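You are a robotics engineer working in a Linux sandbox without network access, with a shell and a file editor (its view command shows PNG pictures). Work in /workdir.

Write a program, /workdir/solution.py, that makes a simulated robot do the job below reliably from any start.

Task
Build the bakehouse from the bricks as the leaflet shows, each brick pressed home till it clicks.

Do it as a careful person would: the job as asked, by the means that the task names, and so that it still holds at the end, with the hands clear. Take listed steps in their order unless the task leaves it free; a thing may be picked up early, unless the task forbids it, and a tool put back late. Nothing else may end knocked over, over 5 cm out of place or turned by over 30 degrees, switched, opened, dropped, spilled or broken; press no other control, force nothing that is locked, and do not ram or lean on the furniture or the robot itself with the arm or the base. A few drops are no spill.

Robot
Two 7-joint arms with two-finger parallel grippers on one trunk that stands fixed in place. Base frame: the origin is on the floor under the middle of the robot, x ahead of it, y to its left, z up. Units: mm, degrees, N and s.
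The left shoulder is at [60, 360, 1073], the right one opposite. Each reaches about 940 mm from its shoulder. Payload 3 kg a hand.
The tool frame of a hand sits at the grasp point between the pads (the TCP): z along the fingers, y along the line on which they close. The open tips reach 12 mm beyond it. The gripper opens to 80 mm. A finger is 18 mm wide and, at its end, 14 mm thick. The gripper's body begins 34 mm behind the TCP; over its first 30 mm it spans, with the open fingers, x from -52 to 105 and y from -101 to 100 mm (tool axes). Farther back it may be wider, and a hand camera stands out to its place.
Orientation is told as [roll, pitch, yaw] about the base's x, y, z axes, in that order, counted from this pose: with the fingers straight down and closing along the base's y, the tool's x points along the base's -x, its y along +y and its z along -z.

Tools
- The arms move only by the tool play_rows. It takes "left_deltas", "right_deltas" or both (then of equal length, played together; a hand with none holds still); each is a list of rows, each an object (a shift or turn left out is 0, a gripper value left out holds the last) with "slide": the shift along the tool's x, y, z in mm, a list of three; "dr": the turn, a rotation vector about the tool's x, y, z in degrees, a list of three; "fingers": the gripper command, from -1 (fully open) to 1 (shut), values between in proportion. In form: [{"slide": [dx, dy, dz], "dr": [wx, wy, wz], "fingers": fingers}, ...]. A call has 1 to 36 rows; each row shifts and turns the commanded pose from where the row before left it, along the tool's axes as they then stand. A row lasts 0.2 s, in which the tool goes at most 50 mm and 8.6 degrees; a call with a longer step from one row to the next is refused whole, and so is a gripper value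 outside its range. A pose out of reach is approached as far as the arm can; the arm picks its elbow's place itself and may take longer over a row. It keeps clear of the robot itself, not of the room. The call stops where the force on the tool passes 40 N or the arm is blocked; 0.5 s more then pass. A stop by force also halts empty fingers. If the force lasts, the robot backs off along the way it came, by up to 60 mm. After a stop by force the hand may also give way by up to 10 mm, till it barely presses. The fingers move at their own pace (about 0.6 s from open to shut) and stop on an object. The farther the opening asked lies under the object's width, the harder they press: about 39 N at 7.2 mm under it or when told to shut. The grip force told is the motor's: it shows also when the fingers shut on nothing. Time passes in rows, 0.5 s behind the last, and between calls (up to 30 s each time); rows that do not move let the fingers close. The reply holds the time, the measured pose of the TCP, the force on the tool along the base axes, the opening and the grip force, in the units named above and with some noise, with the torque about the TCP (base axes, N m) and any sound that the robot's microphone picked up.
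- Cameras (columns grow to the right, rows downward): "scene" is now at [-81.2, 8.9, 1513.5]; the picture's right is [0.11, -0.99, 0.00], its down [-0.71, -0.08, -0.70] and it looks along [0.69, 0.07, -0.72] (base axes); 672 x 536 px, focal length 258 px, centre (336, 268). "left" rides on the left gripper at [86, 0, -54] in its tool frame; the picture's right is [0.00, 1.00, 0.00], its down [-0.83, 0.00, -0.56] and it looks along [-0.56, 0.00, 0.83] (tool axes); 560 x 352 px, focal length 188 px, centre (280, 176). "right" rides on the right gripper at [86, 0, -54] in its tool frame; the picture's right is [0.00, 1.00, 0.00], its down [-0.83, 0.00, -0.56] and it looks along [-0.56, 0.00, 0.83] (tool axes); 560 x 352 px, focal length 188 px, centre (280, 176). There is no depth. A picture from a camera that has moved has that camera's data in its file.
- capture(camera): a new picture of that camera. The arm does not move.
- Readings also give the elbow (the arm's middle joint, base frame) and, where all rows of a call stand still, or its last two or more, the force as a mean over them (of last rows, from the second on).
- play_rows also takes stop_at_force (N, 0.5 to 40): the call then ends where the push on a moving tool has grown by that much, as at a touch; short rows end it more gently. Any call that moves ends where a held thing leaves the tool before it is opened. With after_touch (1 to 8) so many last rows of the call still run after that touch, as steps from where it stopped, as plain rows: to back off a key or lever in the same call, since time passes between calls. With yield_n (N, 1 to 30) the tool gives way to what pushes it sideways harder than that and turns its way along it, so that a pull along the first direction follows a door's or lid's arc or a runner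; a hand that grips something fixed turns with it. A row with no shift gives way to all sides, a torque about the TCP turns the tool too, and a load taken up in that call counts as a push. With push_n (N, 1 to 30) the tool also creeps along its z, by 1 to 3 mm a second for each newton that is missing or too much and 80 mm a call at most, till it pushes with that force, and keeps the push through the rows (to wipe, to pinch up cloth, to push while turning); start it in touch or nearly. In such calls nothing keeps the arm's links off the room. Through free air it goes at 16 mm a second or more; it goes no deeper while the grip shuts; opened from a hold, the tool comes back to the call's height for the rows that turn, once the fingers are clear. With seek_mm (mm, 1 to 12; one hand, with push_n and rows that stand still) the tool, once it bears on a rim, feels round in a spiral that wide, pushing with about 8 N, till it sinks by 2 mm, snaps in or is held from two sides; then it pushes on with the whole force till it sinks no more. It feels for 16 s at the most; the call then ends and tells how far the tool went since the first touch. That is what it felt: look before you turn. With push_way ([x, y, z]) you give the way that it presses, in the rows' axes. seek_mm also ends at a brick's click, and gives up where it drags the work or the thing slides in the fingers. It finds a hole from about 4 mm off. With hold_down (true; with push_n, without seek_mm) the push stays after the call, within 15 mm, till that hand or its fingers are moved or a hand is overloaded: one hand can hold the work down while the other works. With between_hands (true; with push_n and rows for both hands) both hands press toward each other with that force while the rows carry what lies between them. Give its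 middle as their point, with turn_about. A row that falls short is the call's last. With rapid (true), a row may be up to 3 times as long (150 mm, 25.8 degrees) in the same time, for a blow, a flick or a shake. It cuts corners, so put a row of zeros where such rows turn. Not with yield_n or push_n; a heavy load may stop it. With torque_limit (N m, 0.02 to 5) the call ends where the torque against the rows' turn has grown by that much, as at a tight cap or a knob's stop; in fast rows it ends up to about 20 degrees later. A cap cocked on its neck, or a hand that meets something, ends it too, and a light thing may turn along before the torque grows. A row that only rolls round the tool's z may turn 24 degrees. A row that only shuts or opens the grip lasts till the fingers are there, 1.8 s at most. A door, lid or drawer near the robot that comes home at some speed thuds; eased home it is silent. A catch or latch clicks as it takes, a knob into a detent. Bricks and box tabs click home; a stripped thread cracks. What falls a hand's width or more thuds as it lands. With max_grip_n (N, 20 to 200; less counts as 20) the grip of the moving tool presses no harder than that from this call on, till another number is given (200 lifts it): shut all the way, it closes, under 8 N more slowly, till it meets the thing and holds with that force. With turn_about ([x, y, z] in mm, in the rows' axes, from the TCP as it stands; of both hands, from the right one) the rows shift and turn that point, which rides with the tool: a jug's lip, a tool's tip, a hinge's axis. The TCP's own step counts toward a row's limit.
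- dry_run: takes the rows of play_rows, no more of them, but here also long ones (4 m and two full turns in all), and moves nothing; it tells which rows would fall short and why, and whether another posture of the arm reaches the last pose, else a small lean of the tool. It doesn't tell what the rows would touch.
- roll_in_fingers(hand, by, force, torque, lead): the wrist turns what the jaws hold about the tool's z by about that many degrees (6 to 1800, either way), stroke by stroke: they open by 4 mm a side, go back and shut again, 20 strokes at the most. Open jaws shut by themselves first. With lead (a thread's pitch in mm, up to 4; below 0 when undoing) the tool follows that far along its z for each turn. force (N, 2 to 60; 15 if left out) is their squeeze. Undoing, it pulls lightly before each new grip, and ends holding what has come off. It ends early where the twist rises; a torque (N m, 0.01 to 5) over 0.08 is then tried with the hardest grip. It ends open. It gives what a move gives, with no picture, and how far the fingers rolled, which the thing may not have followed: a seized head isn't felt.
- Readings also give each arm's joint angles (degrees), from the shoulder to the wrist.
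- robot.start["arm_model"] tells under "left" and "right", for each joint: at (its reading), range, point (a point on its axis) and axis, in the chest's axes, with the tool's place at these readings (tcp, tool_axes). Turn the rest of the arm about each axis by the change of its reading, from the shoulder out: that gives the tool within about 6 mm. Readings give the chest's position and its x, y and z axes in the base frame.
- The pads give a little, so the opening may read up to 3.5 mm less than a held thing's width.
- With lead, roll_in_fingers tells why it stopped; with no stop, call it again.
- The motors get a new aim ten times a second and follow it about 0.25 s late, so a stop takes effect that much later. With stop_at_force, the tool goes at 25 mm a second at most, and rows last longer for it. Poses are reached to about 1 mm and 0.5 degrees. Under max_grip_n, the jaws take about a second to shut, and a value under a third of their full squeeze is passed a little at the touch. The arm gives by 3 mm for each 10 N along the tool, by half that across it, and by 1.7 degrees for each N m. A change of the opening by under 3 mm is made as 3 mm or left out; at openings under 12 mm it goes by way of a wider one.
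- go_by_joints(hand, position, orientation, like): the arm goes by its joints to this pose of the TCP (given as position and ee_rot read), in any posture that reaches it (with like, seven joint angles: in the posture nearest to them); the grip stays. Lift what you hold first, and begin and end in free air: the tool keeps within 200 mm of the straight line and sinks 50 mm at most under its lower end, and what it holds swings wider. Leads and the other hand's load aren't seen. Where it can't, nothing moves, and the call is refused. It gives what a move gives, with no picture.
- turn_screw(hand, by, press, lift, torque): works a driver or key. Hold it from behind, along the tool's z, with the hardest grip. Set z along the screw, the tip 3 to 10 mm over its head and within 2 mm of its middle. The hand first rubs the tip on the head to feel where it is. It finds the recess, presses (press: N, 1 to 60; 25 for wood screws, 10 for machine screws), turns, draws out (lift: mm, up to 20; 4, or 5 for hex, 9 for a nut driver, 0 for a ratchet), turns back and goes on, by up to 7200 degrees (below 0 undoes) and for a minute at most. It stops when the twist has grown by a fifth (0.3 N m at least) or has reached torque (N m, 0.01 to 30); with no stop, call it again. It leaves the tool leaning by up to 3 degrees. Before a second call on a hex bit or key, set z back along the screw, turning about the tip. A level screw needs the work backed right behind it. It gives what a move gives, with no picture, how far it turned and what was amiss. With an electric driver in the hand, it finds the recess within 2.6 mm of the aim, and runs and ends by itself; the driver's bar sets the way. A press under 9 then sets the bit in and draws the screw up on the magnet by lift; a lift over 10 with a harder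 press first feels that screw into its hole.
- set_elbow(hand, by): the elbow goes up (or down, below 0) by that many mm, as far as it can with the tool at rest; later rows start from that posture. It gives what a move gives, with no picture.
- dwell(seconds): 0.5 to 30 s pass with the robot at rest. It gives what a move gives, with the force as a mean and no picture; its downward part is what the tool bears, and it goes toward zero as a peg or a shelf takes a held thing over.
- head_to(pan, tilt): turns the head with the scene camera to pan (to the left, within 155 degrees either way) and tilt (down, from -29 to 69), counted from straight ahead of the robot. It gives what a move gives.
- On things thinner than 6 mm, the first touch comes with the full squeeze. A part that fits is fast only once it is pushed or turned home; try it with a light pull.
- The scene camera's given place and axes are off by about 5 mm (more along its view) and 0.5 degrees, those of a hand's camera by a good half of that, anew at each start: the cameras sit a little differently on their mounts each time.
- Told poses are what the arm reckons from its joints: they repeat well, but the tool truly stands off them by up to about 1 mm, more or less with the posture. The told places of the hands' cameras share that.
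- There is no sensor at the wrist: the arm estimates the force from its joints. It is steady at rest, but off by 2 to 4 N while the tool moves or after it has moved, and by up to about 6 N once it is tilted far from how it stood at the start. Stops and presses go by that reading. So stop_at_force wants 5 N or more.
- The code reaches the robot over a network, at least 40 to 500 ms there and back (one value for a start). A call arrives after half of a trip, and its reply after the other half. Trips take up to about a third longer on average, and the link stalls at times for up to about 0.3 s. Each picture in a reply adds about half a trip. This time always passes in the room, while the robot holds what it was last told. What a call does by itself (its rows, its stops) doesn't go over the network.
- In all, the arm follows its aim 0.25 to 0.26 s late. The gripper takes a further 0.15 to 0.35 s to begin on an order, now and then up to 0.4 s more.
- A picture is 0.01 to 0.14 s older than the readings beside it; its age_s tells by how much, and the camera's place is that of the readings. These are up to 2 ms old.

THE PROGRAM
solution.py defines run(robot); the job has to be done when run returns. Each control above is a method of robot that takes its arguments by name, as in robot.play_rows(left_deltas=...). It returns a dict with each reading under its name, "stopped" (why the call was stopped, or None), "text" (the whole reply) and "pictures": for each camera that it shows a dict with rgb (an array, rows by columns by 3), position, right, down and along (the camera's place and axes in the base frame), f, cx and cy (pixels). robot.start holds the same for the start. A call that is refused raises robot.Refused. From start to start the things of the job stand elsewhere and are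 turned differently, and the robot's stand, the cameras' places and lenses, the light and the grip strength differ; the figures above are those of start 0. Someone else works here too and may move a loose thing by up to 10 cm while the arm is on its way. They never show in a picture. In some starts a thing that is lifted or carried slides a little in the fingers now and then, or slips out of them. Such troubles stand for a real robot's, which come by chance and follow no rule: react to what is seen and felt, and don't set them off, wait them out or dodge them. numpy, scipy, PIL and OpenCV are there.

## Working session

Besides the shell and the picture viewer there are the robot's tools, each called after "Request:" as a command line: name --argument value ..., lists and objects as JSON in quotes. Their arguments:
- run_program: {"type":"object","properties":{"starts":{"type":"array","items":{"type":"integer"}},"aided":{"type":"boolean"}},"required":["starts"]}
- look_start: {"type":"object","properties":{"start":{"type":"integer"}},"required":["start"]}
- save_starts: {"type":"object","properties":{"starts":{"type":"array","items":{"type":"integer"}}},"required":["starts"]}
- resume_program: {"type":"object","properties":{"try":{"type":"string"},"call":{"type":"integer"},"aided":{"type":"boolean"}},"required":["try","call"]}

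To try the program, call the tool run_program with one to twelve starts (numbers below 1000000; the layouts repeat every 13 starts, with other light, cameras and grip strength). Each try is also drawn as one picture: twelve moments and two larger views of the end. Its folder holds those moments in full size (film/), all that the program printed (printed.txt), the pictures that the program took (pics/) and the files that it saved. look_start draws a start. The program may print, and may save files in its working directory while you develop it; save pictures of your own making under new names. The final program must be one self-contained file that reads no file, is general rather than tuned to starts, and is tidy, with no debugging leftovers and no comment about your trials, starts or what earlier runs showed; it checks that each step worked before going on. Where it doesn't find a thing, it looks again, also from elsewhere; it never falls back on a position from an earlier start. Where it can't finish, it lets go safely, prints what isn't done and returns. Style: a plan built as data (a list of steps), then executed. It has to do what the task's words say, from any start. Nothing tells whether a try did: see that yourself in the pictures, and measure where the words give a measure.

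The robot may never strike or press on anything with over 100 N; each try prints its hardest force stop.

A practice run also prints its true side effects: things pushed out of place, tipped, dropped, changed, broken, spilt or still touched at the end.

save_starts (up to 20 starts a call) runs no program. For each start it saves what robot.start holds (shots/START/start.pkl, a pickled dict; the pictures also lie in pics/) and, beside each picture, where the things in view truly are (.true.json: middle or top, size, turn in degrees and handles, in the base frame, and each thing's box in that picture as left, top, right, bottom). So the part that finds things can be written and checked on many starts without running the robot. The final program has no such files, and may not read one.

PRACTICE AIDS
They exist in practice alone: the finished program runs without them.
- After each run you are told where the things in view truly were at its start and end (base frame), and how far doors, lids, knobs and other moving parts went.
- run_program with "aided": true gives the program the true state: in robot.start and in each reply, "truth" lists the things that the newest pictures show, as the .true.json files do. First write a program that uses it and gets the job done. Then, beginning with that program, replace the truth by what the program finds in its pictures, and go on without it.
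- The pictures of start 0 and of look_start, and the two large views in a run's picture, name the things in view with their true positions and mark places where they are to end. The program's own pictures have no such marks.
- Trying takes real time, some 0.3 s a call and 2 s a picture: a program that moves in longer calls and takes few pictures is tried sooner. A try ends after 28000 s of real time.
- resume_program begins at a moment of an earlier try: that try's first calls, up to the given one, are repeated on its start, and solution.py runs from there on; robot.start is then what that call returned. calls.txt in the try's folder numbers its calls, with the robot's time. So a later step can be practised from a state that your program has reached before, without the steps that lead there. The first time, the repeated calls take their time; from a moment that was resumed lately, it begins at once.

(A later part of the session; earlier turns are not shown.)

```bash
cd /workdir && ls -la . src probes && wc -l src/* && cat build.sh && cat src/a_model.py
```

```text
.:
total 328
drwxr-xr-x  9 agent agent  4096 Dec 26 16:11 .
drwxr-xr-x 22 root  root   4096 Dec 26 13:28 ..
drwxr-xr-x  2 agent agent  4096 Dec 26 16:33 __pycache__
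-rwxr-xr-x  1 agent agent   280 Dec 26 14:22 build.sh
-rw-r--r--  1 agent agent  2033 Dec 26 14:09 col.py
-rw-r--r--  1 agent agent 99921 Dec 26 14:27 colrows.pkl
-rw-r--r--  1 agent agent  2394 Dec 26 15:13 dev.py
-rw-r--r--  1 agent agent   453 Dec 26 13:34 geo.py
-rw-r--r--  1 agent agent   971 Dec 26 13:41 gm.py
-rw-r--r--  1 agent agent  1953 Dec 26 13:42 lib0.py
-rw-r--r--  1 agent agent   520 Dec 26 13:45 mont.py
drwxr-xr-x  2 agent agent  4096 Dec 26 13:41 pics
drwxr-xr-x  2 agent agent  4096 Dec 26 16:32 probes
-rw-r--r--  1 agent agent   588 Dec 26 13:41 rectleaf.py
drwxr-xr-x 23 agent agent  4096 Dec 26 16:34 runs
drwxr-xr-x 55 agent agent  4096 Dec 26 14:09 shots
-rw-r--r--  1 agent agent  2417 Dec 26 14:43 simplan.py
-rw-r--r--  1 agent agent 81904 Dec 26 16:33 solution.py
drwxr-xr-x  2 agent agent  4096 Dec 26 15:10 src
drwxr-xr-x  3 agent agent  4096 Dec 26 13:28 start0
-rw-r--r--  1 agent agent  1050 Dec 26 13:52 t1.py
-rw-r--r--  1 agent agent   840 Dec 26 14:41 t10.py
-rw-r--r--  1 agent agent   453 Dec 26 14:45 t11.py
-rw-r--r--  1 agent agent  1022 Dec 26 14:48 t12.py
-rw-r--r--  1 agent agent   288 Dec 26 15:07 t13.py
-rw-r--r--  1 agent agent  1024 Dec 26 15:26 t14.py
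-rw-r--r--  1 agent agent  1550 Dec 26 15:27 t15.py
-rw-r--r--  1 agent agent   379 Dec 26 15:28 t16.py
-rw-r--r--  1 agent agent   611 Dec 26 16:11 t17.py
-rw-r--r--  1 agent agent  1336 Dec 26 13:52 t2.py
-rw-r--r--  1 agent agent   653 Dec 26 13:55 t3.py
-rw-r--r--  1 agent agent  1147 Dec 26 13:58 t4.py
-rw-r--r--  1 agent agent  1061 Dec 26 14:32 t5.py
-rw-r--r--  1 agent agent  1135 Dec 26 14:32 t6.py
-rw-r--r--  1 agent agent  1498 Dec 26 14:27 t7.py
-rw-r--r--  1 agent agent   918 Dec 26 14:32 t8.py
-rw-r--r--  1 agent agent  1073 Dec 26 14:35 t9.py
-rw-r--r--  1 agent agent  5865 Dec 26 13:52 vis0.py

probes:
total 36
drwxr-xr-x 2 agent agent 4096 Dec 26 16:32 .
drwxr-xr-x 9 agent agent 4096 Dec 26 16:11 ..
-rw-r--r-- 1 agent agent 4352 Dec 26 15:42 dbg.py
-rw-r--r-- 1 agent agent 1388 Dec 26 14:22 p1.py
-rw-r--r-- 1 agent agent  941 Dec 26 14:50 p2.py
-rw-r--r-- 1 agent agent   54 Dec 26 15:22 p3.py
-rw-r--r-- 1 agent agent  927 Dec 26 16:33 p4.py
-rw-r--r-- 1 agent agent  801 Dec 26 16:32 p4h.py

src:
total 104
drwxr-xr-x 2 agent agent  4096 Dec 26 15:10 .
drwxr-xr-x 9 agent agent  4096 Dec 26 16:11 ..
-rw-r--r-- 1 agent agent  7321 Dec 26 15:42 a_model.py
-rw-r--r-- 1 agent agent 23300 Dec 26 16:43 b_vision.py
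-rw-r--r-- 1 agent agent 10150 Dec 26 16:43 c_arm.py
-rw-r--r-- 1 agent agent  6785 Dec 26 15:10 d_map.py
-rw-r--r-- 1 agent agent 17356 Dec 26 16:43 e_planner.py
-rw-r--r-- 1 agent agent 22244 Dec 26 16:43 f_builder.py
  184 src/a_model.py
  440 src/b_vision.py
  205 src/c_arm.py
  151 src/d_map.py
  305 src/e_planner.py
  465 src/f_builder.py
 1750 total
#!/bin/bash
# usage: build.sh [extra files...]
cd /workdir
python - "$@" <<'P'
import glob,sys
parts=[open(f).read().strip('\n') for f in sorted(glob.glob('src/[a-y]_*.py'))+sys.argv[1:]]
open('solution.py','w').write('\n\n\n'.join(parts)+'\n')
P
python -m py_compile solution.py
"""Builds the brick bakehouse of the leaflet with two arms and their hand cameras.

Units are mm and degrees. A pose is a 4 x 4 matrix. A part's frame sits in the middle of its
underside, x along its length (down the slope, if it has one) and z up.
"""
from collections import Counter, namedtuple
from functools import lru_cache
from itertools import product

import cv2
import numpy as np
from scipy.optimize import least_squares
from scipy.spatial import ConvexHull
from scipy.spatial.transform import Rotation

# ------------------------------------------------------------------------------------------
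# Geometry


def pose(xyz=(0, 0, 0), turn=(0, 0, 0)):
    matrix = np.eye(4)
    matrix[:3, :3] = Rotation.from_rotvec(turn, degrees=True).as_matrix()
    matrix[:3, 3] = xyz
    return matrix


def flat(x, y, z, yaw=0.0):
    return pose((x, y, z), (0, 0, yaw))


def six(matrix):
    """A pose as its shift and its rotation vector."""
    return np.r_[matrix[:3, 3], Rotation.from_matrix(matrix[:3, :3]).as_rotvec(degrees=True)]


def shifted(matrix, by):
    return pose(by) @ matrix


def at_height(matrix, z):
    return shifted(matrix, (0, 0, z - matrix[2, 3]))


def carry(matrix, points):
    return np.asarray(points, float) @ matrix[:3, :3].T + matrix[:3, 3]


def yaw_of(matrix):
    return np.degrees(np.arctan2(matrix[1, 0], matrix[0, 0]))


def level(matrix, z):
    """A pose laid flat at a height."""
    return flat(*matrix[:2, 3], z, yaw_of(matrix))


def wrap(angle, period=360.0):
    return (angle + period / 2) % period - period / 2


def corners(xs, ys, zs):
    return np.array([(x, y, z) for x in xs for y in ys for z in zs], float)


def hull(points):
    return cv2.convexHull(np.asarray(points, np.float32)[:, :2].copy())[:, 0]


inv = np.linalg.inv
norm = np.linalg.norm

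# ------------------------------------------------------------------------------------------
# The parts

PITCH, BRICK, PLATE, PLAY, LIP = 16.0, 19.2, 6.4, 0.2, 6.7
STUD_HEIGHT, STUD_RADIUS, HOLE_RADIUS, HOLE_DEPTH = 4.2, 4.68, 2.85, 3.8
TOP, SIDES, SLANT, STUD_WALLS, STUD_TOP, HOLE_WALL, HOLE_FLOOR, SHADES = 0, 1, 5, 6, 10, 11, 12, 13
CIRCLE = np.array([(np.cos(a), np.sin(a), 0) for a in np.linspace(0, 2 * np.pi, 17)])


class Solid:
    """Faces in drawing order, each with the number of the shade it takes."""

    def __init__(self):
        self.faces = []
        self.holes = np.zeros((0, 3))

    def add(self, polygons, shade):
        polygons = np.array(polygons, float)
        normal = np.cross(polygons[0], np.roll(polygons[0], -1, 0)).sum(0)
        self.faces.append((polygons, normal, shade))

    def add_prism(self, profile, y0, y1):
        """A profile in x and z, anticlockwise, drawn out along y."""
        edges = list(zip(profile, profile[1:] + profile[:1]))
        for (x0, z0), (x1, z1) in sorted(edges, key=lambda e: -e[1][0] + e[0][0]):
            shade = (SIDES + 2 + (z1 > z0) if x0 == x1 else TOP if z0 == z1 and x1 < x0 else SLANT)
            self.add([[(x0, y0, z0), (x0, y1, z0), (x1, y1, z1), (x1, y0, z1)]], shade)
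        self.add([[(x, y0, z) for x, z in profile]], SIDES)
        self.add([[(x, y1, z) for x, z in profile[::-1]]], SIDES + 1)
        return self

    def add_cylinders(self, feet, radius, height, wall_shade, top_shade):
        rim, up = feet[:, None] + CIRCLE * radius, np.array([0, 0, height])
        for i in range(16):
            self.add(np.stack([rim[:, i], rim[:, i + 1], rim[:, i + 1] + up, rim[:, i] + up], 1),
                     wall_shade + i // 4)
        self.add(rim[:, :-1] + up, top_shade)


class Kind(Solid):
    """One kind of part: its looks and its measures."""

    def __init__(self, name, colour, long, wide, height, form="block"):
        super().__init__()
        self.name, self.colour, self.height, self.form = name, colour, height, form
        self.half = a, b = long * PITCH / 2 - PLAY, wide * PITCH / 2 - PLAY
        self.period = {"slope": 360, "round": 30}.get(form, 90 if long == wide else 180)
        columns = 1 if form == "slope" else long
        studs = np.array([((i - (long - 1) / 2) * PITCH, (j - (wide - 1) / 2) * PITCH, height)
                          for i in range(columns) for j in range(wide)])
        if form == "round":
            self.add_cylinders(np.zeros((1, 3)), a, height, SIDES, TOP)
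        else:
            profile = [(-a, 0), (a, 0), (a, height), (-a, height)]
            if form == "slope":
                profile[2:3] = [(a, LIP), (PITCH - PLAY - a, height)]
            if form == "arch":
                profile[1:1] = [(-32 * np.cos(t), 12.8 * np.sin(t)) for t in np.linspace(0, np.pi, 11)]
            self.add_prism(profile, -b, b)
        self.add_cylinders(studs, STUD_RADIUS, STUD_HEIGHT, STUD_WALLS, STUD_TOP)
        self.holes = studs + (0, 0, STUD_HEIGHT)
        self.add(self.holes[:, None] + CIRCLE[:-1] * HOLE_RADIUS, HOLE_WALL)
        points = np.concatenate([polygons.reshape(-1, 3) for polygons, _, _ in self.faces])
        self.shell = points[ConvexHull(points).vertices]
        top = height + STUD_HEIGHT
        self.box = corners((-a, a), (-b, b), (0, top))
        low, ridge = (LIP + 1, 13 - a) if form == "slope" else (top, 0)
        self.column = np.array([(x, y, z) for y in (-b, b)
                                for x, z in ((-a, -200), (a, -200), (a, low), (ridge, top), (-a, top))])
        self.slant = np.array([top - low, 0, a - ridge]) / np.hypot(top - low, a - ridge)

    def stances(self, at):
        """The poses in which the part looks just as it does in the given one."""
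        return [at @ flat(0, 0, 0, yaw) for yaw in range(0, 360, self.period)]


BASE = Kind("green base plate", "green", 10, 6, PLATE)
ORANGE = Kind("orange plate", "orange", 2, 2, PLATE)
GREY = Kind("grey brick", "grey", 2, 2, BRICK)
ARCH = Kind("white arch", "white", 6, 2, BRICK, "arch")
WHITE = Kind("white brick", "white", 2, 2, BRICK)
BEAM = Kind("long brown plate", "brown", 8, 2, PLATE)
RED = Kind("red brick", "red", 2, 2, BRICK)
ROOF = Kind("red slope", "red", 3, 2, BRICK, "slope")
BLACK = Kind("black brick", "black", 2, 2, BRICK)
BROWN = Kind("brown brick", "brown", 2, 2, BRICK)
ROUND = Kind("white round brick", "white", 1, 1, BRICK, "round")
YELLOW = Kind("yellow slope", "yellow", 2, 2, BRICK, "slope")
KINDS = [BASE, ORANGE, GREY, ARCH, WHITE, BEAM, RED, ROOF, BLACK, BROWN, ROUND, YELLOW]
UNKNOWN = Kind("unknown thing", None, 3, 3, 30)
PAD = Solid().add_prism([(-9, -5), (9, -5), (9, 12.5), (-9, 12.5)], -4.7, 4.7)

# ------------------------------------------------------------------------------------------
# The plan: the leaflet's steps on the base plate, each part with its pose in the plate's frame

Step = namedtuple("Step", "number kind at")
PLAN = [
    Step(2, ORANGE, flat(-16, 16, 6.4)),
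    Step(3, GREY, flat(-48, 16, 6.4)),
    Step(3, GREY, flat(16, 16, 6.4)),
    Step(4, ARCH, flat(-16, 16, 25.6)),
    Step(5, WHITE, flat(-48, 16, 44.8)),
    Step(5, WHITE, flat(16, 16, 44.8)),
    Step(6, BEAM, flat(-16, 16, 64.0)),
    Step(7, RED, flat(-16, 16, 70.4)),
    Step(7, ROOF, flat(-56, 16, 70.4, 180)),
    Step(7, ROOF, flat(24, 16, 70.4)),
    Step(8, BLACK, flat(-16, 16, 89.6)),
    Step(9, BROWN, flat(64, -32, 6.4)),
    Step(10, ROUND, flat(-8, 24, 108.8)),
    Step(10, YELLOW, flat(64, -32, 25.6)),
]
```

```bash
cd /workdir && cat src/c_arm.py
```

```text
# ------------------------------------------------------------------------------------------
# The arms

DOWN = pose(turn=(0, 180, 0))
OPEN, SHUT, TIP = 80.0, 0.0, 12.5
ROW_SHIFT, ROW_TURN, ROWS_PER_CALL = 40.0, 8.0, 36
PUSHES = (15, 27, 27)
HOME, ENGAGED, LED_IN = 1.5, 2.2, 3.4  # a part less high than this over its seat is home, fast, or over its studs


class Trouble(Exception):
    """A move or a check failed; the step may be tried again."""


def hand_pose(xyz, yaw, tilt=0.0):
    """At yaw 0 the camera is on the robot's side of the fingers; a tilt raises the camera."""
    return flat(*xyz, yaw) @ pose(turn=(0, tilt, 0)) @ DOWN


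def heading(tool):
    return np.degrees(np.arctan2(-tool[1, 0] - tool[0, 1], tool[1, 1] - tool[0, 0]))


def yaw_and_lean(tool):
    """Splits a hand's orientation into a turn about the vertical and a lean in the turned axes."""
    return heading(tool), six(flat(0, 0, 0, -heading(tool)) @ tool @ DOWN)[3:]


class Arm:
    """One arm with its gripper and its camera. aim is the pose that it was last told, load what it holds."""

    WRIST_REACH, ROLL_MIDDLE, ROLL_RANGE = 714.0, -45.0, 152.0

    def __init__(self, robot, side):
        self.robot, self.side = robot, side
        self.sign = 1 if side == "left" else -1
        self.shoulder = np.add(robot.start["chest position"], (60, 360 * self.sign, 0))
        self.home = hand_pose(self.shoulder + (580, 120 * self.sign, -100), -33 * self.sign)
        self.mount, self.load = np.eye(4), None
        self.reply, self.heard = robot.start, Counter()
        self.aim = self.tool

    def call(self, control, **arguments):
        """Uses a control of the robot, keeps its readings and counts the sounds."""
        try:
            self.reply = getattr(self.robot, control)(**arguments)
        except self.robot.Refused as refusal:
            self.aim = self.tool
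            raise Trouble(f"the {self.side} arm refused a move ({refusal})") from None
        for line in self.reply["text"].splitlines():
            if "heard" in line:
                self.heard.update({sound: line.count(sound) for sound in ("click", "pop")})

    @property
    def tool(self):
        turn = Rotation.from_euler("xyz", self.reply[self.side + "_ee_rot"], degrees=True)
        return pose(self.reply[self.side + "_position"], turn.as_rotvec(degrees=True)) @ DOWN

    @property
    def width(self):
        return self.reply[self.side + "_width"]

    @property
    def give(self):
        """How far the hand gives way for each newton from below: in the tool, and about shoulder and elbow."""
        tool, up = self.tool, np.array([0, 0, 1.0])
        give = 0.15 * (up + tool[2, 2] * tool[:3, 2])
        for pivot, stiffness in ((self.shoulder, 2.6e6), (self.reply[self.side + "_elbow"], 2.1e6)):
            lever = tool[:3, 3] - pivot
            give += np.cross(np.cross(lever, up), lever) / stiffness
        return give

    @property
    def twisted(self):
        """Whether the arm has drifted out of its natural posture, in which no shoulder joint nears its end."""
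        joints = self.reply[self.side + "_joint angles"]
        return joints[1] < 3 or abs(joints[0] + self.sign * self.azimuth(self.aim[:3, 3])) > 70

    def azimuth(self, points):
        return np.degrees(np.arctan2(points[..., 1] - self.shoulder[1], points[..., 0] - self.shoulder[0]))

    def roll(self, tool, shifts=0):
        """How far the last joint stands from the middle of its range."""
        return wrap(self.sign * (heading(tool) - self.azimuth(tool[:3, 3] + shifts)) - self.ROLL_MIDDLE)

    def spare_reach(self, tool, shifts=0):
        flange = tool[:3, 3] + shifts - 207 * tool[:3, 2] - self.shoulder
        along = flange @ tool[:3, 2]
        return self.WRIST_REACH - np.hypot(np.sqrt((flange ** 2).sum(-1) - along ** 2) - 88, along)

    def reaches(self, tool, shifts=0, spare=0):
        """Whether the arm can take a pose, or that pose under each of several shifts."""
        return (self.spare_reach(tool, shifts) >= spare) & (abs(self.roll(tool, shifts)) <= self.ROLL_RANGE - spare / 2)

    def drawn_in(self, tool):
        """The pose, shifted toward the shoulder if it lies beyond reach."""
        inward = np.r_[(self.shoulder - tool[:3, 3])[:2], 0]
        while self.spare_reach(tool) < 2:
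            tool = shifted(tool, 3 * inward / norm(inward))
        return tool

    def way(self, start, goal, step=ROW_SHIFT):
        """Poses from start to goal, one a row, turning the way that the last joint allows."""
        (yaw, lean), (_, last_lean) = yaw_and_lean(start), yaw_and_lean(goal)
        swing = self.azimuth(goal[:3, 3]) - self.azimuth(start[:3, 3])
        turn = self.sign * (self.roll(goal) - self.roll(start)) + swing
        shift = goal[:3, 3] - start[:3, 3]
        count = int(max(norm(shift) / step, np.hypot(turn, norm(last_lean - lean)) / ROW_TURN)) + 1
        return [flat(*(start[:3, 3] + s * shift), yaw + s * turn) @ pose(turn=lean + s * (last_lean - lean)) @ DOWN
                for s in np.arange(1, count + 1) / count]

    def play(self, poses, width=None, pressing=False, **options):
        """Runs through poses, one a row; tells whether the hand ended where it was aimed."""
        rows = []
        for goal in poses[:ROWS_PER_CALL]:
            step = six(inv(self.aim) @ goal).round(3)
            rows.append({"slide": step[:3].tolist(), "dr": step[3:].tolist()})
            self.aim = goal
        if width is not None:
            rows[0]["fingers"] = float(np.clip(1 - width / 40, -1, 1))
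        self.call("play_rows", **{self.side + "_deltas": rows}, **options)
        off = six(inv(self.aim) @ self.tool)
        if self.reply["stopped"] or not pressing and (norm(off[:3]) > 2.5 or norm(off[3:]) > 1.5):
            self.aim = self.tool
            return False
        return True

    def move(self, *goals, width=None):
        """Goes through free air by way of the goals; falling a little short is made up for once."""
        poses = []
        for goal in goals:
            poses += self.way(poses[-1] if poses else self.aim, goal) + [goal] * (goal is not goals[-1])
        for first in range(0, len(poses), ROWS_PER_CALL):
            batch = poses[first:first + ROWS_PER_CALL]
            if self.play(batch, width):
                continue
            if not self.reply["stopped"] and norm(self.aim[:3, 3] - batch[-1][:3, 3]) < 40:
                self.play(self.way(self.aim, batch[-1]))
            if self.reply["stopped"] or norm(six(inv(batch[-1]) @ self.tool)) > 6:
                raise Trouble(f"the {self.side} hand didn't get where it was sent")

    def swing_home(self):
        """Goes home in the natural posture, from high over the table."""
        self.call("go_by_joints", hand=self.side, position=self.home[:3, 3].tolist(),
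                  orientation=[0, 0, heading(self.home)], like=[-12, 15, 0, 110, 0, 55, -45])
        self.aim = self.tool

    def feel(self, goal):
        """Goes down to a goal, the last bit slowly; tells whether the hand touched something on the way."""
        self.aim = self.tool
        near = shifted(goal, (0, 0, np.clip(self.aim[2, 3] - goal[2, 3], 0, 6)))
        poses = self.way(self.aim, near, 5) + self.way(near, goal, 2)
        for first in range(0, len(poses), ROWS_PER_CALL):
            if not self.play(poses[first:first + ROWS_PER_CALL], stop_at_force=7):
                break
        if not self.reply["stopped"] and norm(six(inv(goal) @ self.tool)) > 4:
            raise Trouble(f"the {self.side} hand didn't get all the way down")
        return bool(self.reply["stopped"])

    def settle(self, goal, swing):
        """Gets to a nearby goal precisely. The joints stick on small steps, so every try swings out first."""
        aim = goal @ inv(self.tool) @ self.aim
        for _ in range(5):
            out = shifted(aim, swing) @ flat(0, 0, 0, 2)
            if not self.play([out, out, aim, aim]) and self.reply["stopped"]:
                raise Trouble(f"the {self.side} hand met something")
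            miss = six(inv(self.tool) @ goal)
            if norm(miss[:3]) < 0.3 and norm(miss[3:]) < 0.35:
                return
            aim = aim @ pose(0.8 * miss[:3], 0.8 * miss[3:])

    def bear(self, rest, force):
        """Presses straight down with a force, or eases off at 0. rest is the aim at which the hand just touches."""
        touch, goal = (shifted(rest, -push * self.give) for push in (0, force))
        poses = self.way(self.aim, touch, 2.5) if self.aim[2, 3] > touch[2, 3] else []
        poses += self.way(poses[-1] if poses else self.aim, goal, 2.5)
        return self.play(poses + [goal] * 2, pressing=True)

    def push_home(self, height):
        """Presses until it clicks with the hand at a height, or as hard as is safe, and eases off again.
        Returns how far over that height the hand stayed, and whether it clicked."""
        clicks, rest, gap = self.heard["click"], shifted(self.aim, (0, 0, height - self.tool[2, 3])), 1.0
        for force in PUSHES:
            stopped = not self.bear(shifted(rest, (0, 0, gap)), force)
            gap = self.tool[2, 3] - height
            if stopped or gap < -LED_IN or self.heard["click"] > clicks and gap < ENGAGED:
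                break
        if not stopped:
            self.bear(shifted(rest, (0, 0, gap)), 0)
        return self.tool[2, 3] - height, self.heard["click"] > clicks

    def rise(self, height):
        self.move(self.drawn_in(shifted(self.aim, (0, 0, height))))

    def set_fingers(self, width, squeeze=200):
        self.play([self.aim], width, max_grip_n=squeeze)

    def look(self):
        self.call("capture", camera=self.side)
        return View(self.reply["pictures"][self.side], self.mount, self.width)

    def overhead(self, place, height):
        """The pose from which the camera looks straight down on a place, or as nearly as the arm reaches."""
        yaw, distance = self.azimuth(np.asarray(place)), max(norm(place - self.shoulder[:2]) - 40, 610)
        return self.drawn_in(hand_pose(carry(flat(*self.shoulder[:2], height, yaw), (distance, 0, 0)), yaw + 180, 35))
```

```bash
cd /workdir && cat src/f_builder.py
```

```text
# ------------------------------------------------------------------------------------------
# Doing it

Load = namedtuple("Load", "item kind gripped at")  # the part's pose in the tool frame, at the grip and now
IN_HAND, AS_GRIPPED = (3, 0.5, 2, 0.2, 4, 0.4), (3, 0.5, 0, 0, 0, 0.4)
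ON_SITE = (10, 10, 2, 0.5, 0.5, 5)
HOVER, READY = 32.0, 6.5  # heights of a part over its seat: clear of its neighbours, and just over the studs
TRIES = 8
PECKS = ((0, 0), (1, 0), (-1, 0), (0, 0.9), (0, -0.9), (2, 0), (-2, 0))  # where to try, along the tool's x and y


class Builder:
    """Looks, grips, carries and presses."""

    def __init__(self, robot):
        self.robot = robot
        self.arms = [Arm(robot, side) for side in ("left", "right")]
        self.table = TableMap(0.0)
        self.planner = Planner(self.arms, self.table)
        self.surveys = self.pops_mended = 0

    # Moving about

    def travel(self, arm, goal, width=None):
        """Goes up, across and down to a goal, or to as low above it as is safe. The other arm makes room."""
        for other in self.arms:
            if other is not arm or arm.twisted:
                self.park(other)
        self.cruise(arm, goal, width)

    def park(self, arm):
        if norm(six(inv(arm.home) @ arm.aim)) > 10:
            self.cruise(arm, arm.home)
        if arm.twisted:
            arm.swing_home()

    def cruise(self, arm, goal, width=None):
        obstacles = self.planner.obstacles()
        pieces = np.r_[hand_pieces(arm.width), hand_pieces(arm.width if width is None else width)]
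        if arm.load:
            pieces = np.r_[pieces, [carry(arm.load.at, arm.load.kind.box)]]

        def safe_height(tool, z):
            z = max(z, self.table.height + 30 + tool[2, 3] - carry(tool, pieces)[..., 2].min())
            while z < self.table.height + 300 and obstacles.gap(at_height(tool, z), pieces) < 8:
                z += 4
            return z

        top = max(arm.aim[2, 3], goal[2, 3])
        for tool in arm.way(arm.aim, goal, 12):
            top = safe_height(tool, top)
        corners_of_way = [at_height(arm.aim, top), at_height(goal, top), at_height(goal, safe_height(goal, goal[2, 3]))]
        arm.move(*map(arm.drawn_in, corners_of_way), width=width)

    # Looking

    def house_cover(self, view, margin):
        base = self.planner.base
        things = [(BASE, base.pose)] + self.planner.house(base.pose, self.planner.built) if base else []
        return view.cover([carry(at, kind.shell) for kind, at in things], margin)

    def load_cover(self, view, arm):
        return view.cover([carry(view.tool @ arm.load.at, arm.load.kind.box)] if arm.load else [], 4)

    def base_has_moved(self, view, hidden):
        inner = view.cover([carry(self.planner.base.pose, corners((-68, 68), (-36, 36), (PLATE,)))]) & ~hidden
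        return (inner & (view.family == TABLE)).sum() > 0.08 * inner.sum() + 40

    def note(self, view, arm):
        """Enters a picture in the map; returns the items in it with their sightings."""
        covered = self.load_cover(view, arm)
        if self.planner.base and self.base_has_moved(view, view.blind | covered):
            self.find_base(arm)
        return self.table.note(view, covered | self.house_cover(view, 5))

    def look_down(self, arm, place, height=175):
        self.travel(arm, arm.overhead(place, self.table.height + height), None if arm.load else SHUT)
        return arm.look()

    def survey(self, arm):
        """Looks over the arm's half of the table, from other places each time."""
        x, spread = ((730, 0), (680, 50), (790, -50))[self.surveys // 2 % 3]
        self.surveys += 1
        views = []
        for y in (450, 270, 90):
            views.append(self.look_down(arm, (x, arm.sign * (y + spread))))
            self.note(views[-1], arm)
        return views

    def get_bearings(self):
        """Finds the table and what is on it, and where each camera really sits."""
        views = [(View(self.robot.start["pictures"][arm.side], arm.mount, OPEN), arm) for arm in self.arms]
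        for arm in self.arms:
            arm.swing_home()
        self.planner.base, self.table.items = None, []
        self.table.height = self.find_table(views)
        for view, arm in views:
            self.note(view, arm)
        heights = []
        for arm in self.arms:
            views += [(view, arm) for view in self.survey(arm)]
            heights.append(self.calibrate(arm))
        self.table.height, self.table.items = np.mean(heights), []
        for view, arm in views:
            view.use_mount(arm.mount)
            self.note(view, arm)
        self.planner.base = self.find(BASE)
        self.table.items.remove(self.planner.base)
        self.set_base(self.planner.base.pose)
        self.find_base(min(self.arms, key=lambda arm: norm(arm.shoulder - self.planner.base.pose[:3, 3])))

    def find_table(self, views):
        heights = [height for view, _ in views if (height := gauge_table(view))]
        for (x, y), arm in product(((700, 160), (720, 330), (660, 250)), self.arms):
            if not heights:
                arm.move(arm.overhead((x, arm.sign * y), arm.aim[2, 3]), width=SHUT)
                views.append((arm.look(), arm))
                arm.move(arm.home)
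                heights = [height for view, _ in views[-1:] if (height := gauge_table(view))]
        if not heights:
            raise Trouble("the base plate is nowhere to be seen")
        return np.mean(heights)

    def calibrate(self, arm):
        """Looks at one part from all round to find how the camera sits on the hand; returns the table's height."""
        def stations(item):
            place, obstacles = item.pose[:3, 3], self.planner.obstacles()
            turns = [(140, 0), (45, 0), (0, 30), (-45, 0), (-90, 30), (-140, 0), (-135, 30)]
            poses = [hand_pose(place + (0, 0, 12), arm.azimuth(place) + arm.sign * (roll + arm.ROLL_MIDDLE), tilt)
                     @ pose((10, 0, -65 - tilt)) for roll, tilt in turns[::-1]]
            return [tool for tool in poses if arm.reaches(tool, spare=5) and arm.spare_reach(tool) < 290
                    and obstacles.gap(tool, hand_pieces(SHUT)) > 15]

        def merit(item):
            return len(stations(item)) + (item.kind is BASE) + (item.kind.colour in ("white", "orange")) / 2

        tried = []
        for _ in range(5):
            item = max((item for item in self.table.items if item.kind.form in ("block", "arch") and item.kind is not UNKNOWN
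                        and item not in tried), key=merit, default=None)
            if item is None:
                break
            tried.append(item)
            sights, guess = [], item.pose
            for tool in stations(item):
                self.travel(arm, tool, SHUT)
                view = arm.look()
                fit = measure(view, [(item.kind, np.eye(4))], guess, view.blind, (10, 10, 10, 0.5, 0.5, 10), 25, 15)
                if fit:
                    sights.append((view, fit))
                    guess = level(fit.pose, guess[2, 3])
            if len(sights) >= 5:
                _, at, discord = solve_mount(sights, guess, 30)
                if discord < 1.5 and abs((height := self.touch(arm, item.kind, at)) - at[2, 3]) < 5:
                    arm.mount = solve_mount(sights, at_height(at, height), 0.1)[0]
                    return height
            self.survey(arm)
        raise Trouble(f"the {arm.side} camera couldn't be calibrated")

    def touch(self, arm, kind, at):
        """The table's height, from a light touch on a part's studs."""
        top = kind.height + STUD_HEIGHT + TIP
        hand = arm.drawn_in(hand_pose(at[:3, 3] + (0, 0, top), heading(arm.aim)))
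        self.travel(arm, shifted(hand, (0, 0, 20)), SHUT)
        arm.feel(shifted(hand, (0, 0, -9)))
        height = arm.tool[2, 3] - top
        arm.rise(40)
        return height

    def find(self, kind):
        """The likeliest item of a kind; where there is none, the table is searched again."""
        for _ in range(4):
            for item in self.planner.candidates(kind):
                if item.kind is kind:
                    return item
            for arm in self.arms:
                self.survey(arm)
        raise Trouble(f"no {kind.name} is to be found")

    def house_group(self):
        return [(BASE, np.eye(4))] + [(step.kind, step.at) for step in self.planner.built]

    def set_base(self, at):
        base = self.planner.base
        base.settle(BASE, level(at, self.table.height))
        self.table.mark(base.footprint)

    def find_base(self, arm):
        """Finds the base plate anew, with the house on it, wherever it may have been moved."""
        for height in (200, 240, 170):
            view = self.look_down(arm, self.planner.base.pose[:2, 3], height)
            hidden = view.blind | self.load_cover(view, arm)
            for patch in sorted(patches_of((view.family == GREENISH) & ~hidden), key=np.sum)[-1:]:
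                middle = view.on_plane(pixels_of(patch), self.table.height + PLATE).mean(0)
                last = self.planner.base.pose
                guess = flat(*middle[:2], self.table.height, yaw_of(last))
                guess = match_outline(view, BASE, patch, hidden | (view.family > GREENISH), guess, 50, 90)
                stances = sorted(BASE.stances(guess), key=lambda at: abs(wrap(yaw_of(at) - yaw_of(last))))
                fits = [measure(view, self.house_group(), at, hidden, ON_SITE) for at in stances[:1 + len(self.planner.built)]]
                if any(fits):
                    return self.set_base(min(filter(None, fits), key=lambda fit: fit.misfit).pose)
        raise Trouble("the base plate can't be made out")

    def inspect(self, arm, item, hand, width):
        """Takes a close look at what the hand is about to touch."""
        self.travel(arm, backed_off(hand), width)
        view = arm.look()
        sighting = self.note(view, arm).get(item)
        if item is self.planner.base:
            fit = measure(view, self.house_group(), item.pose, view.blind, ON_SITE)
            self.set_base(fit.pose) if fit else self.find_base(arm)
        elif sighting:
            kind, fit = examine(view, sighting, self.table.height, view.blind | self.house_cover(view, 3))
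            item.settle(kind, level(fit.pose, self.table.height))
        else:
            if item in self.table.items:
                self.table.items.remove(item)
            self.note(self.look_down(arm, item.pose[:2, 3]), arm)

    def measure_load(self, arm, view, scales, behind=()):
        """Measures the held part in the fingers. Its height and tilt are those of the grip, unless it has slid."""
        _, kind, gripped, at = arm.load
        pads = [(PAD, view.tool @ pose((0, side * (kind.half[1] + 4.7), 0))) for side in (-1, 1)]
        group, scene = [(kind, np.eye(4))], (np.zeros_like(view.hand), [*behind, *pads])
        turning = (1, 1, 1, 1, 1, kind is not ROUND)
        fit = fit_looks(view, group, view.tool @ at, np.multiply(IN_HAND, turning), scales, *scene)
        change = six(inv(view.tool @ gripped) @ fit.pose)
        if abs(change[2]) < 2.2 and abs(change[4]) < 2.2:
            guess = view.tool @ gripped @ pose((change[0], 0, 0))
            fit = fit_looks(view, group, guess, np.multiply(AS_GRIPPED, turning), (1.1, 0.8, 0.7), *scene)
        arm.load = arm.load._replace(at=inv(view.tool) @ fit.pose)
        return fit.misfit

    def measure_seat(self, arm, goal, radius):
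        """Measures the house and the held part in one picture; returns the hand's pose with the part home."""
        view = arm.look()
        self.check_grip(arm)
        hidden, group = view.blind | self.load_cover(view, arm), self.house_group()
        fit = measure(view, group, self.planner.base.pose, hidden, ON_SITE, radius)
        if not fit:
            raise Trouble("the house isn't where it was")
        self.set_base(fit.pose)
        behind = [(kind, fit.pose @ at) for kind, at in group]
        if self.measure_load(arm, view, (1.6, 1.1, 0.8, 0.7), behind) > 0.9:
            raise Trouble(f"the {arm.load.kind.name} doesn't sit right in the fingers")
        seat = shifted(fit.pose @ goal, (arm.tool - view.tool)[:3, 3])
        return level(seat, self.table.height + goal[2, 3]) @ inv(arm.load.at)

    # Handling

    def check_grip(self, arm):
        kind = arm.load.kind
        if arm.width < 5:
            arm.load = None
            raise Trouble(f"the {kind.name} has left the fingers")
        if abs(arm.width - (2 * kind.half[1] - 0.8)) > 2:
            raise Trouble(f"the {kind.name} isn't held by its sides")

    def pick_up(self, arm, item, start, hand):
        kind = item.kind
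        self.travel(arm, shifted(hand, (0, 0, 25)), opening(kind))
        if arm.feel(hand) and arm.tool[2, 3] > hand[2, 3] + 2.5:
            raise Trouble(f"the fingers met something beside the {kind.name}")
        arm.set_fingers(SHUT)
        if abs(arm.width - (2 * kind.half[1] - 0.8)) > 2:
            raise Trouble(f"the fingers didn't shut on the {kind.name}")
        off = six(inv(start) @ hand @ inv(arm.tool) @ start) * (1, 0, 1, 0, 1, 0)
        gripped = inv(hand) @ start @ pose(off[:3], off[3:])
        arm.load = Load(item, kind, gripped, gripped)
        self.table.items = [other for other in self.table.items if other is not item]
        arm.move(at_height(hand, hand[2, 3] + 3), arm.drawn_in(shifted(hand, (0, 0, 35))))
        self.check_grip(arm)
        if self.measure_load(arm, arm.look(), (2.2, 1.5, 1.0, 0.7)) > 0.85:
            raise Trouble(f"what the fingers hold is no {kind.name}")

    def put_down(self, arm, goal):
        item, hand = arm.load.item, goal @ inv(arm.load.at)
        self.travel(arm, shifted(hand, (0, 0, 30)))
        self.note(arm.look(), arm)
        if self.planner.obstacles().gap(hand, np.r_[hand_pieces(arm.width + 10), [carry(arm.load.at, item.kind.box)]]) < 1:
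            raise Trouble(f"the spot for the {item.kind.name} isn't free")
        if arm.width > 5:
            arm.feel(shifted(hand, (0, 0, -1.5)))
        self.check_grip(arm) if arm.width < 5 else None
        item.settle(item.kind, goal)
        self.table.items.append(item)
        self.let_go(arm)

    def let_go(self, arm):
        """Eases the grip before it opens, as a part springs from a hard one."""
        kind, arm.load = arm.load.kind, None
        arm.set_fingers(SHUT, squeeze=20)
        arm.set_fingers(opening(kind), squeeze=20)
        arm.rise(45)

    def drag(self, move):
        arm = move.arm
        self.travel(arm, shifted(move.hand, (0, 0, 20)), move.width)
        if not arm.feel(shifted(move.hand, (0, 0, -7))) or arm.tool[2, 3] > move.hand[2, 3] + 4:
            raise Trouble(f"the fingers didn't come to rest on the {move.item.kind.name}")
        start = arm.tool
        way = arm.way(arm.aim, shifted(arm.aim, move.shift), max(5, norm(move.shift) / 35))
        arm.play(way, push_n=7, push_way=(-arm.aim[2, :3]).tolist())
        gone = (arm.tool - start)[:3, 3] * (1, 1, 0)
        move.item.settle(move.item.kind, shifted(move.item.pose, gone))
        arm.rise(45)
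        if move.item is self.planner.base:
            self.set_base(move.item.pose)
            self.find_base(arm)

    # Building

    def line_up(self, arm, goal):
        """Brings the held part over its studs by sight, keeping off its neighbours.
        Returns the hand's pose with the part home, and the side on which there is room."""
        beside = [step.at[:3, 3] for step in self.planner.built if step.at[2, 3] + step.kind.height > goal[2, 3] + 1]
        away = (goal[:3, 3] - np.mean(beside, 0)) * (1, 1, 0) if beside else np.zeros(3)
        away = self.planner.base.pose[:3, :3] @ away / (norm(away) + 1e-9)
        self.travel(arm, shifted(self.planner.base.pose @ goal @ inv(arm.load.at), 1.5 * away + (0, 0, HOVER)))
        home = self.measure_seat(arm, goal, 15)
        for _ in range(3):
            arm.move(at_height(shifted(home, 1.5 * away), arm.aim[2, 3]))
            if arm.feel(shifted(home, 1.5 * away + (0, 0, READY + 1))):
                raise Trouble(f"the {arm.load.kind.name} met something on its way down")
            last, home = home, self.measure_seat(arm, goal, 0)
            if norm(six(inv(last) @ home)) < 3:
                break
        return home, away

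    def set_on(self, arm, goal):
        """Tries the held part on its studs, at the measured place and round it, and lets go once they take it.
        Returns how far over its seat it stands, and whether it clicked."""
        for _ in range(2):
            home, away = self.line_up(arm, goal)
            swing = (4 * away if away.any() else carry(flat(0, 0, 0, heading(home)), (3, 3, 0))) + (0, 0, 6)
            for peck in PECKS:
                aside = carry(flat(0, 0, 0, heading(home)), (*peck, 0))
                if aside @ away < -1.5:
                    continue
                arm.settle(shifted(home, aside + 0.1 * away + (0, 0, READY)), swing)
                gap, clicked = arm.push_home(home[2, 3])
                if clicked or gap < LED_IN:
                    self.let_go(arm)
                    return gap, clicked
                arm.rise(READY + 2 - gap)
                self.check_grip(arm)
        raise Trouble(f"the {arm.load.kind.name} doesn't go onto its studs")

    def press(self, arm, local):
        """Presses on the house with shut fingers; returns as push_home does."""
        self.inspect(arm, self.planner.base, self.planner.base.pose @ local, SHUT)
        hand = self.planner.base.pose @ local
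        self.travel(arm, shifted(hand, (0, 0, 20)), SHUT)
        if arm.feel(shifted(hand, (0, 0, 5.5))):
            result = arm.tool[2, 3] - hand[2, 3], False
        else:
            result = arm.push_home(hand[2, 3])
        arm.rise(40)
        return result

    def build_in(self, move):
        """Carries a part to its place and makes sure that it is home; one that only rests there is gripped anew."""
        arm, item, hand, start, goal, step = move
        grip = inv(start) @ hand
        for _ in range(3):
            self.pick_up(arm, item, start, start @ grip)
            gap, clicked = self.set_on(arm, goal)
            for _ in range(2):
                if (not clicked or abs(gap) > HOME) and (pressing := self.planner.pressing(step)):
                    gap, click = self.press(*pressing)
                    clicked |= click
            if abs(gap) < HOME:
                return self.planner.built.append(step)
            if not 0 < gap < 2 * STUD_HEIGHT:
                break
            start = shifted(self.planner.base.pose @ goal, (0, 0, gap))
        raise Trouble(f"the {step.kind.name} didn't stay on its studs")

    def firm_up(self):
        """If anything was heard to pop loose, presses on all of the house that lies open."""
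        for _ in range(3):
            pops = sum(arm.heard["pop"] for arm in self.arms)
            if pops == self.pops_mended:
                break
            for step in self.planner.built:
                if pressing := self.planner.pressing(step):
                    self.press(*pressing)
            self.pops_mended = pops

    def perform(self, move):
        if isinstance(move, Drag):
            self.drag(move)
        elif move.step:
            self.build_in(move)
        else:
            self.pick_up(move.arm, move.item, move.start, move.hand)
            self.put_down(move.arm, move.goal)

    def advance(self, step):
        """Makes one move toward a step, once a close look has borne the move out."""
        looked_at = None
        for _ in range(6):
            move = self.planner.next_move(self.find(step.kind))
            if move is None:
                raise Trouble(f"there is no way to get at the {step.kind.name}")
            if (looked_at and move.arm is looked_at.arm and move.item is looked_at.item
                    and norm(six(inv(looked_at.hand) @ move.hand)) < 25):
                return self.perform(move)
            self.inspect(move.arm, move.item, move.hand, move.width if isinstance(move, Drag) else opening(move.item.kind))
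            looked_at = move
        raise Trouble(f"the looks at the {step.kind.name} don't agree")

    def build(self, step):
        for _ in range(30):
            self.firm_up()
            if any(done is step for done in self.planner.built):
                return
            self.advance(step)
        raise Trouble(f"the {step.kind.name} gets no nearer to its place")

    # Getting out of trouble

    def free_hand(self, arm):
        """Lifts a hand clear, looks at what is under it, and puts away what it still holds."""
        if not arm.load and arm.width > 5:
            arm.set_fingers(SHUT if arm.reply[arm.side + "_finger_force"] > 15 else arm.width, squeeze=20)
            arm.set_fingers(min(arm.width + 8, OPEN))
        arm.rise(40)
        if arm.twisted:
            self.park(arm)
        elif self.planner.base:
            self.note(self.look_down(arm, arm.aim[:2, 3]), arm)
        if arm.load:
            self.put_down(arm, self.planner.shelf_for(arm, arm.load.item))

    def recover(self):
        for arm, _ in product(self.arms, range(3)):
            try:
                if arm.load or arm.aim[2, 3] < self.table.height + 165:
                    self.free_hand(arm)
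            except Trouble as trouble:
                print(f"While recovering: {trouble}.")

    def persist(self, action, *arguments):
        """Does something, starting over after each trouble; tells whether it got done."""
        for _ in range(TRIES):
            try:
                action(*arguments)
                return True
            except Trouble as trouble:
                print(f"Trying again, since {trouble}.")
                self.recover()
        return False


def run(robot):
    builder = Builder(robot)
    if builder.persist(builder.get_bearings):
        for step in PLAN:
            if not builder.persist(builder.build, step):
                break
    for arm in builder.arms:
        builder.persist(builder.park, arm)
    for step in builder.planner.remaining:
        print(f"Not done: step {step.number}, the {step.kind.name}.")
```

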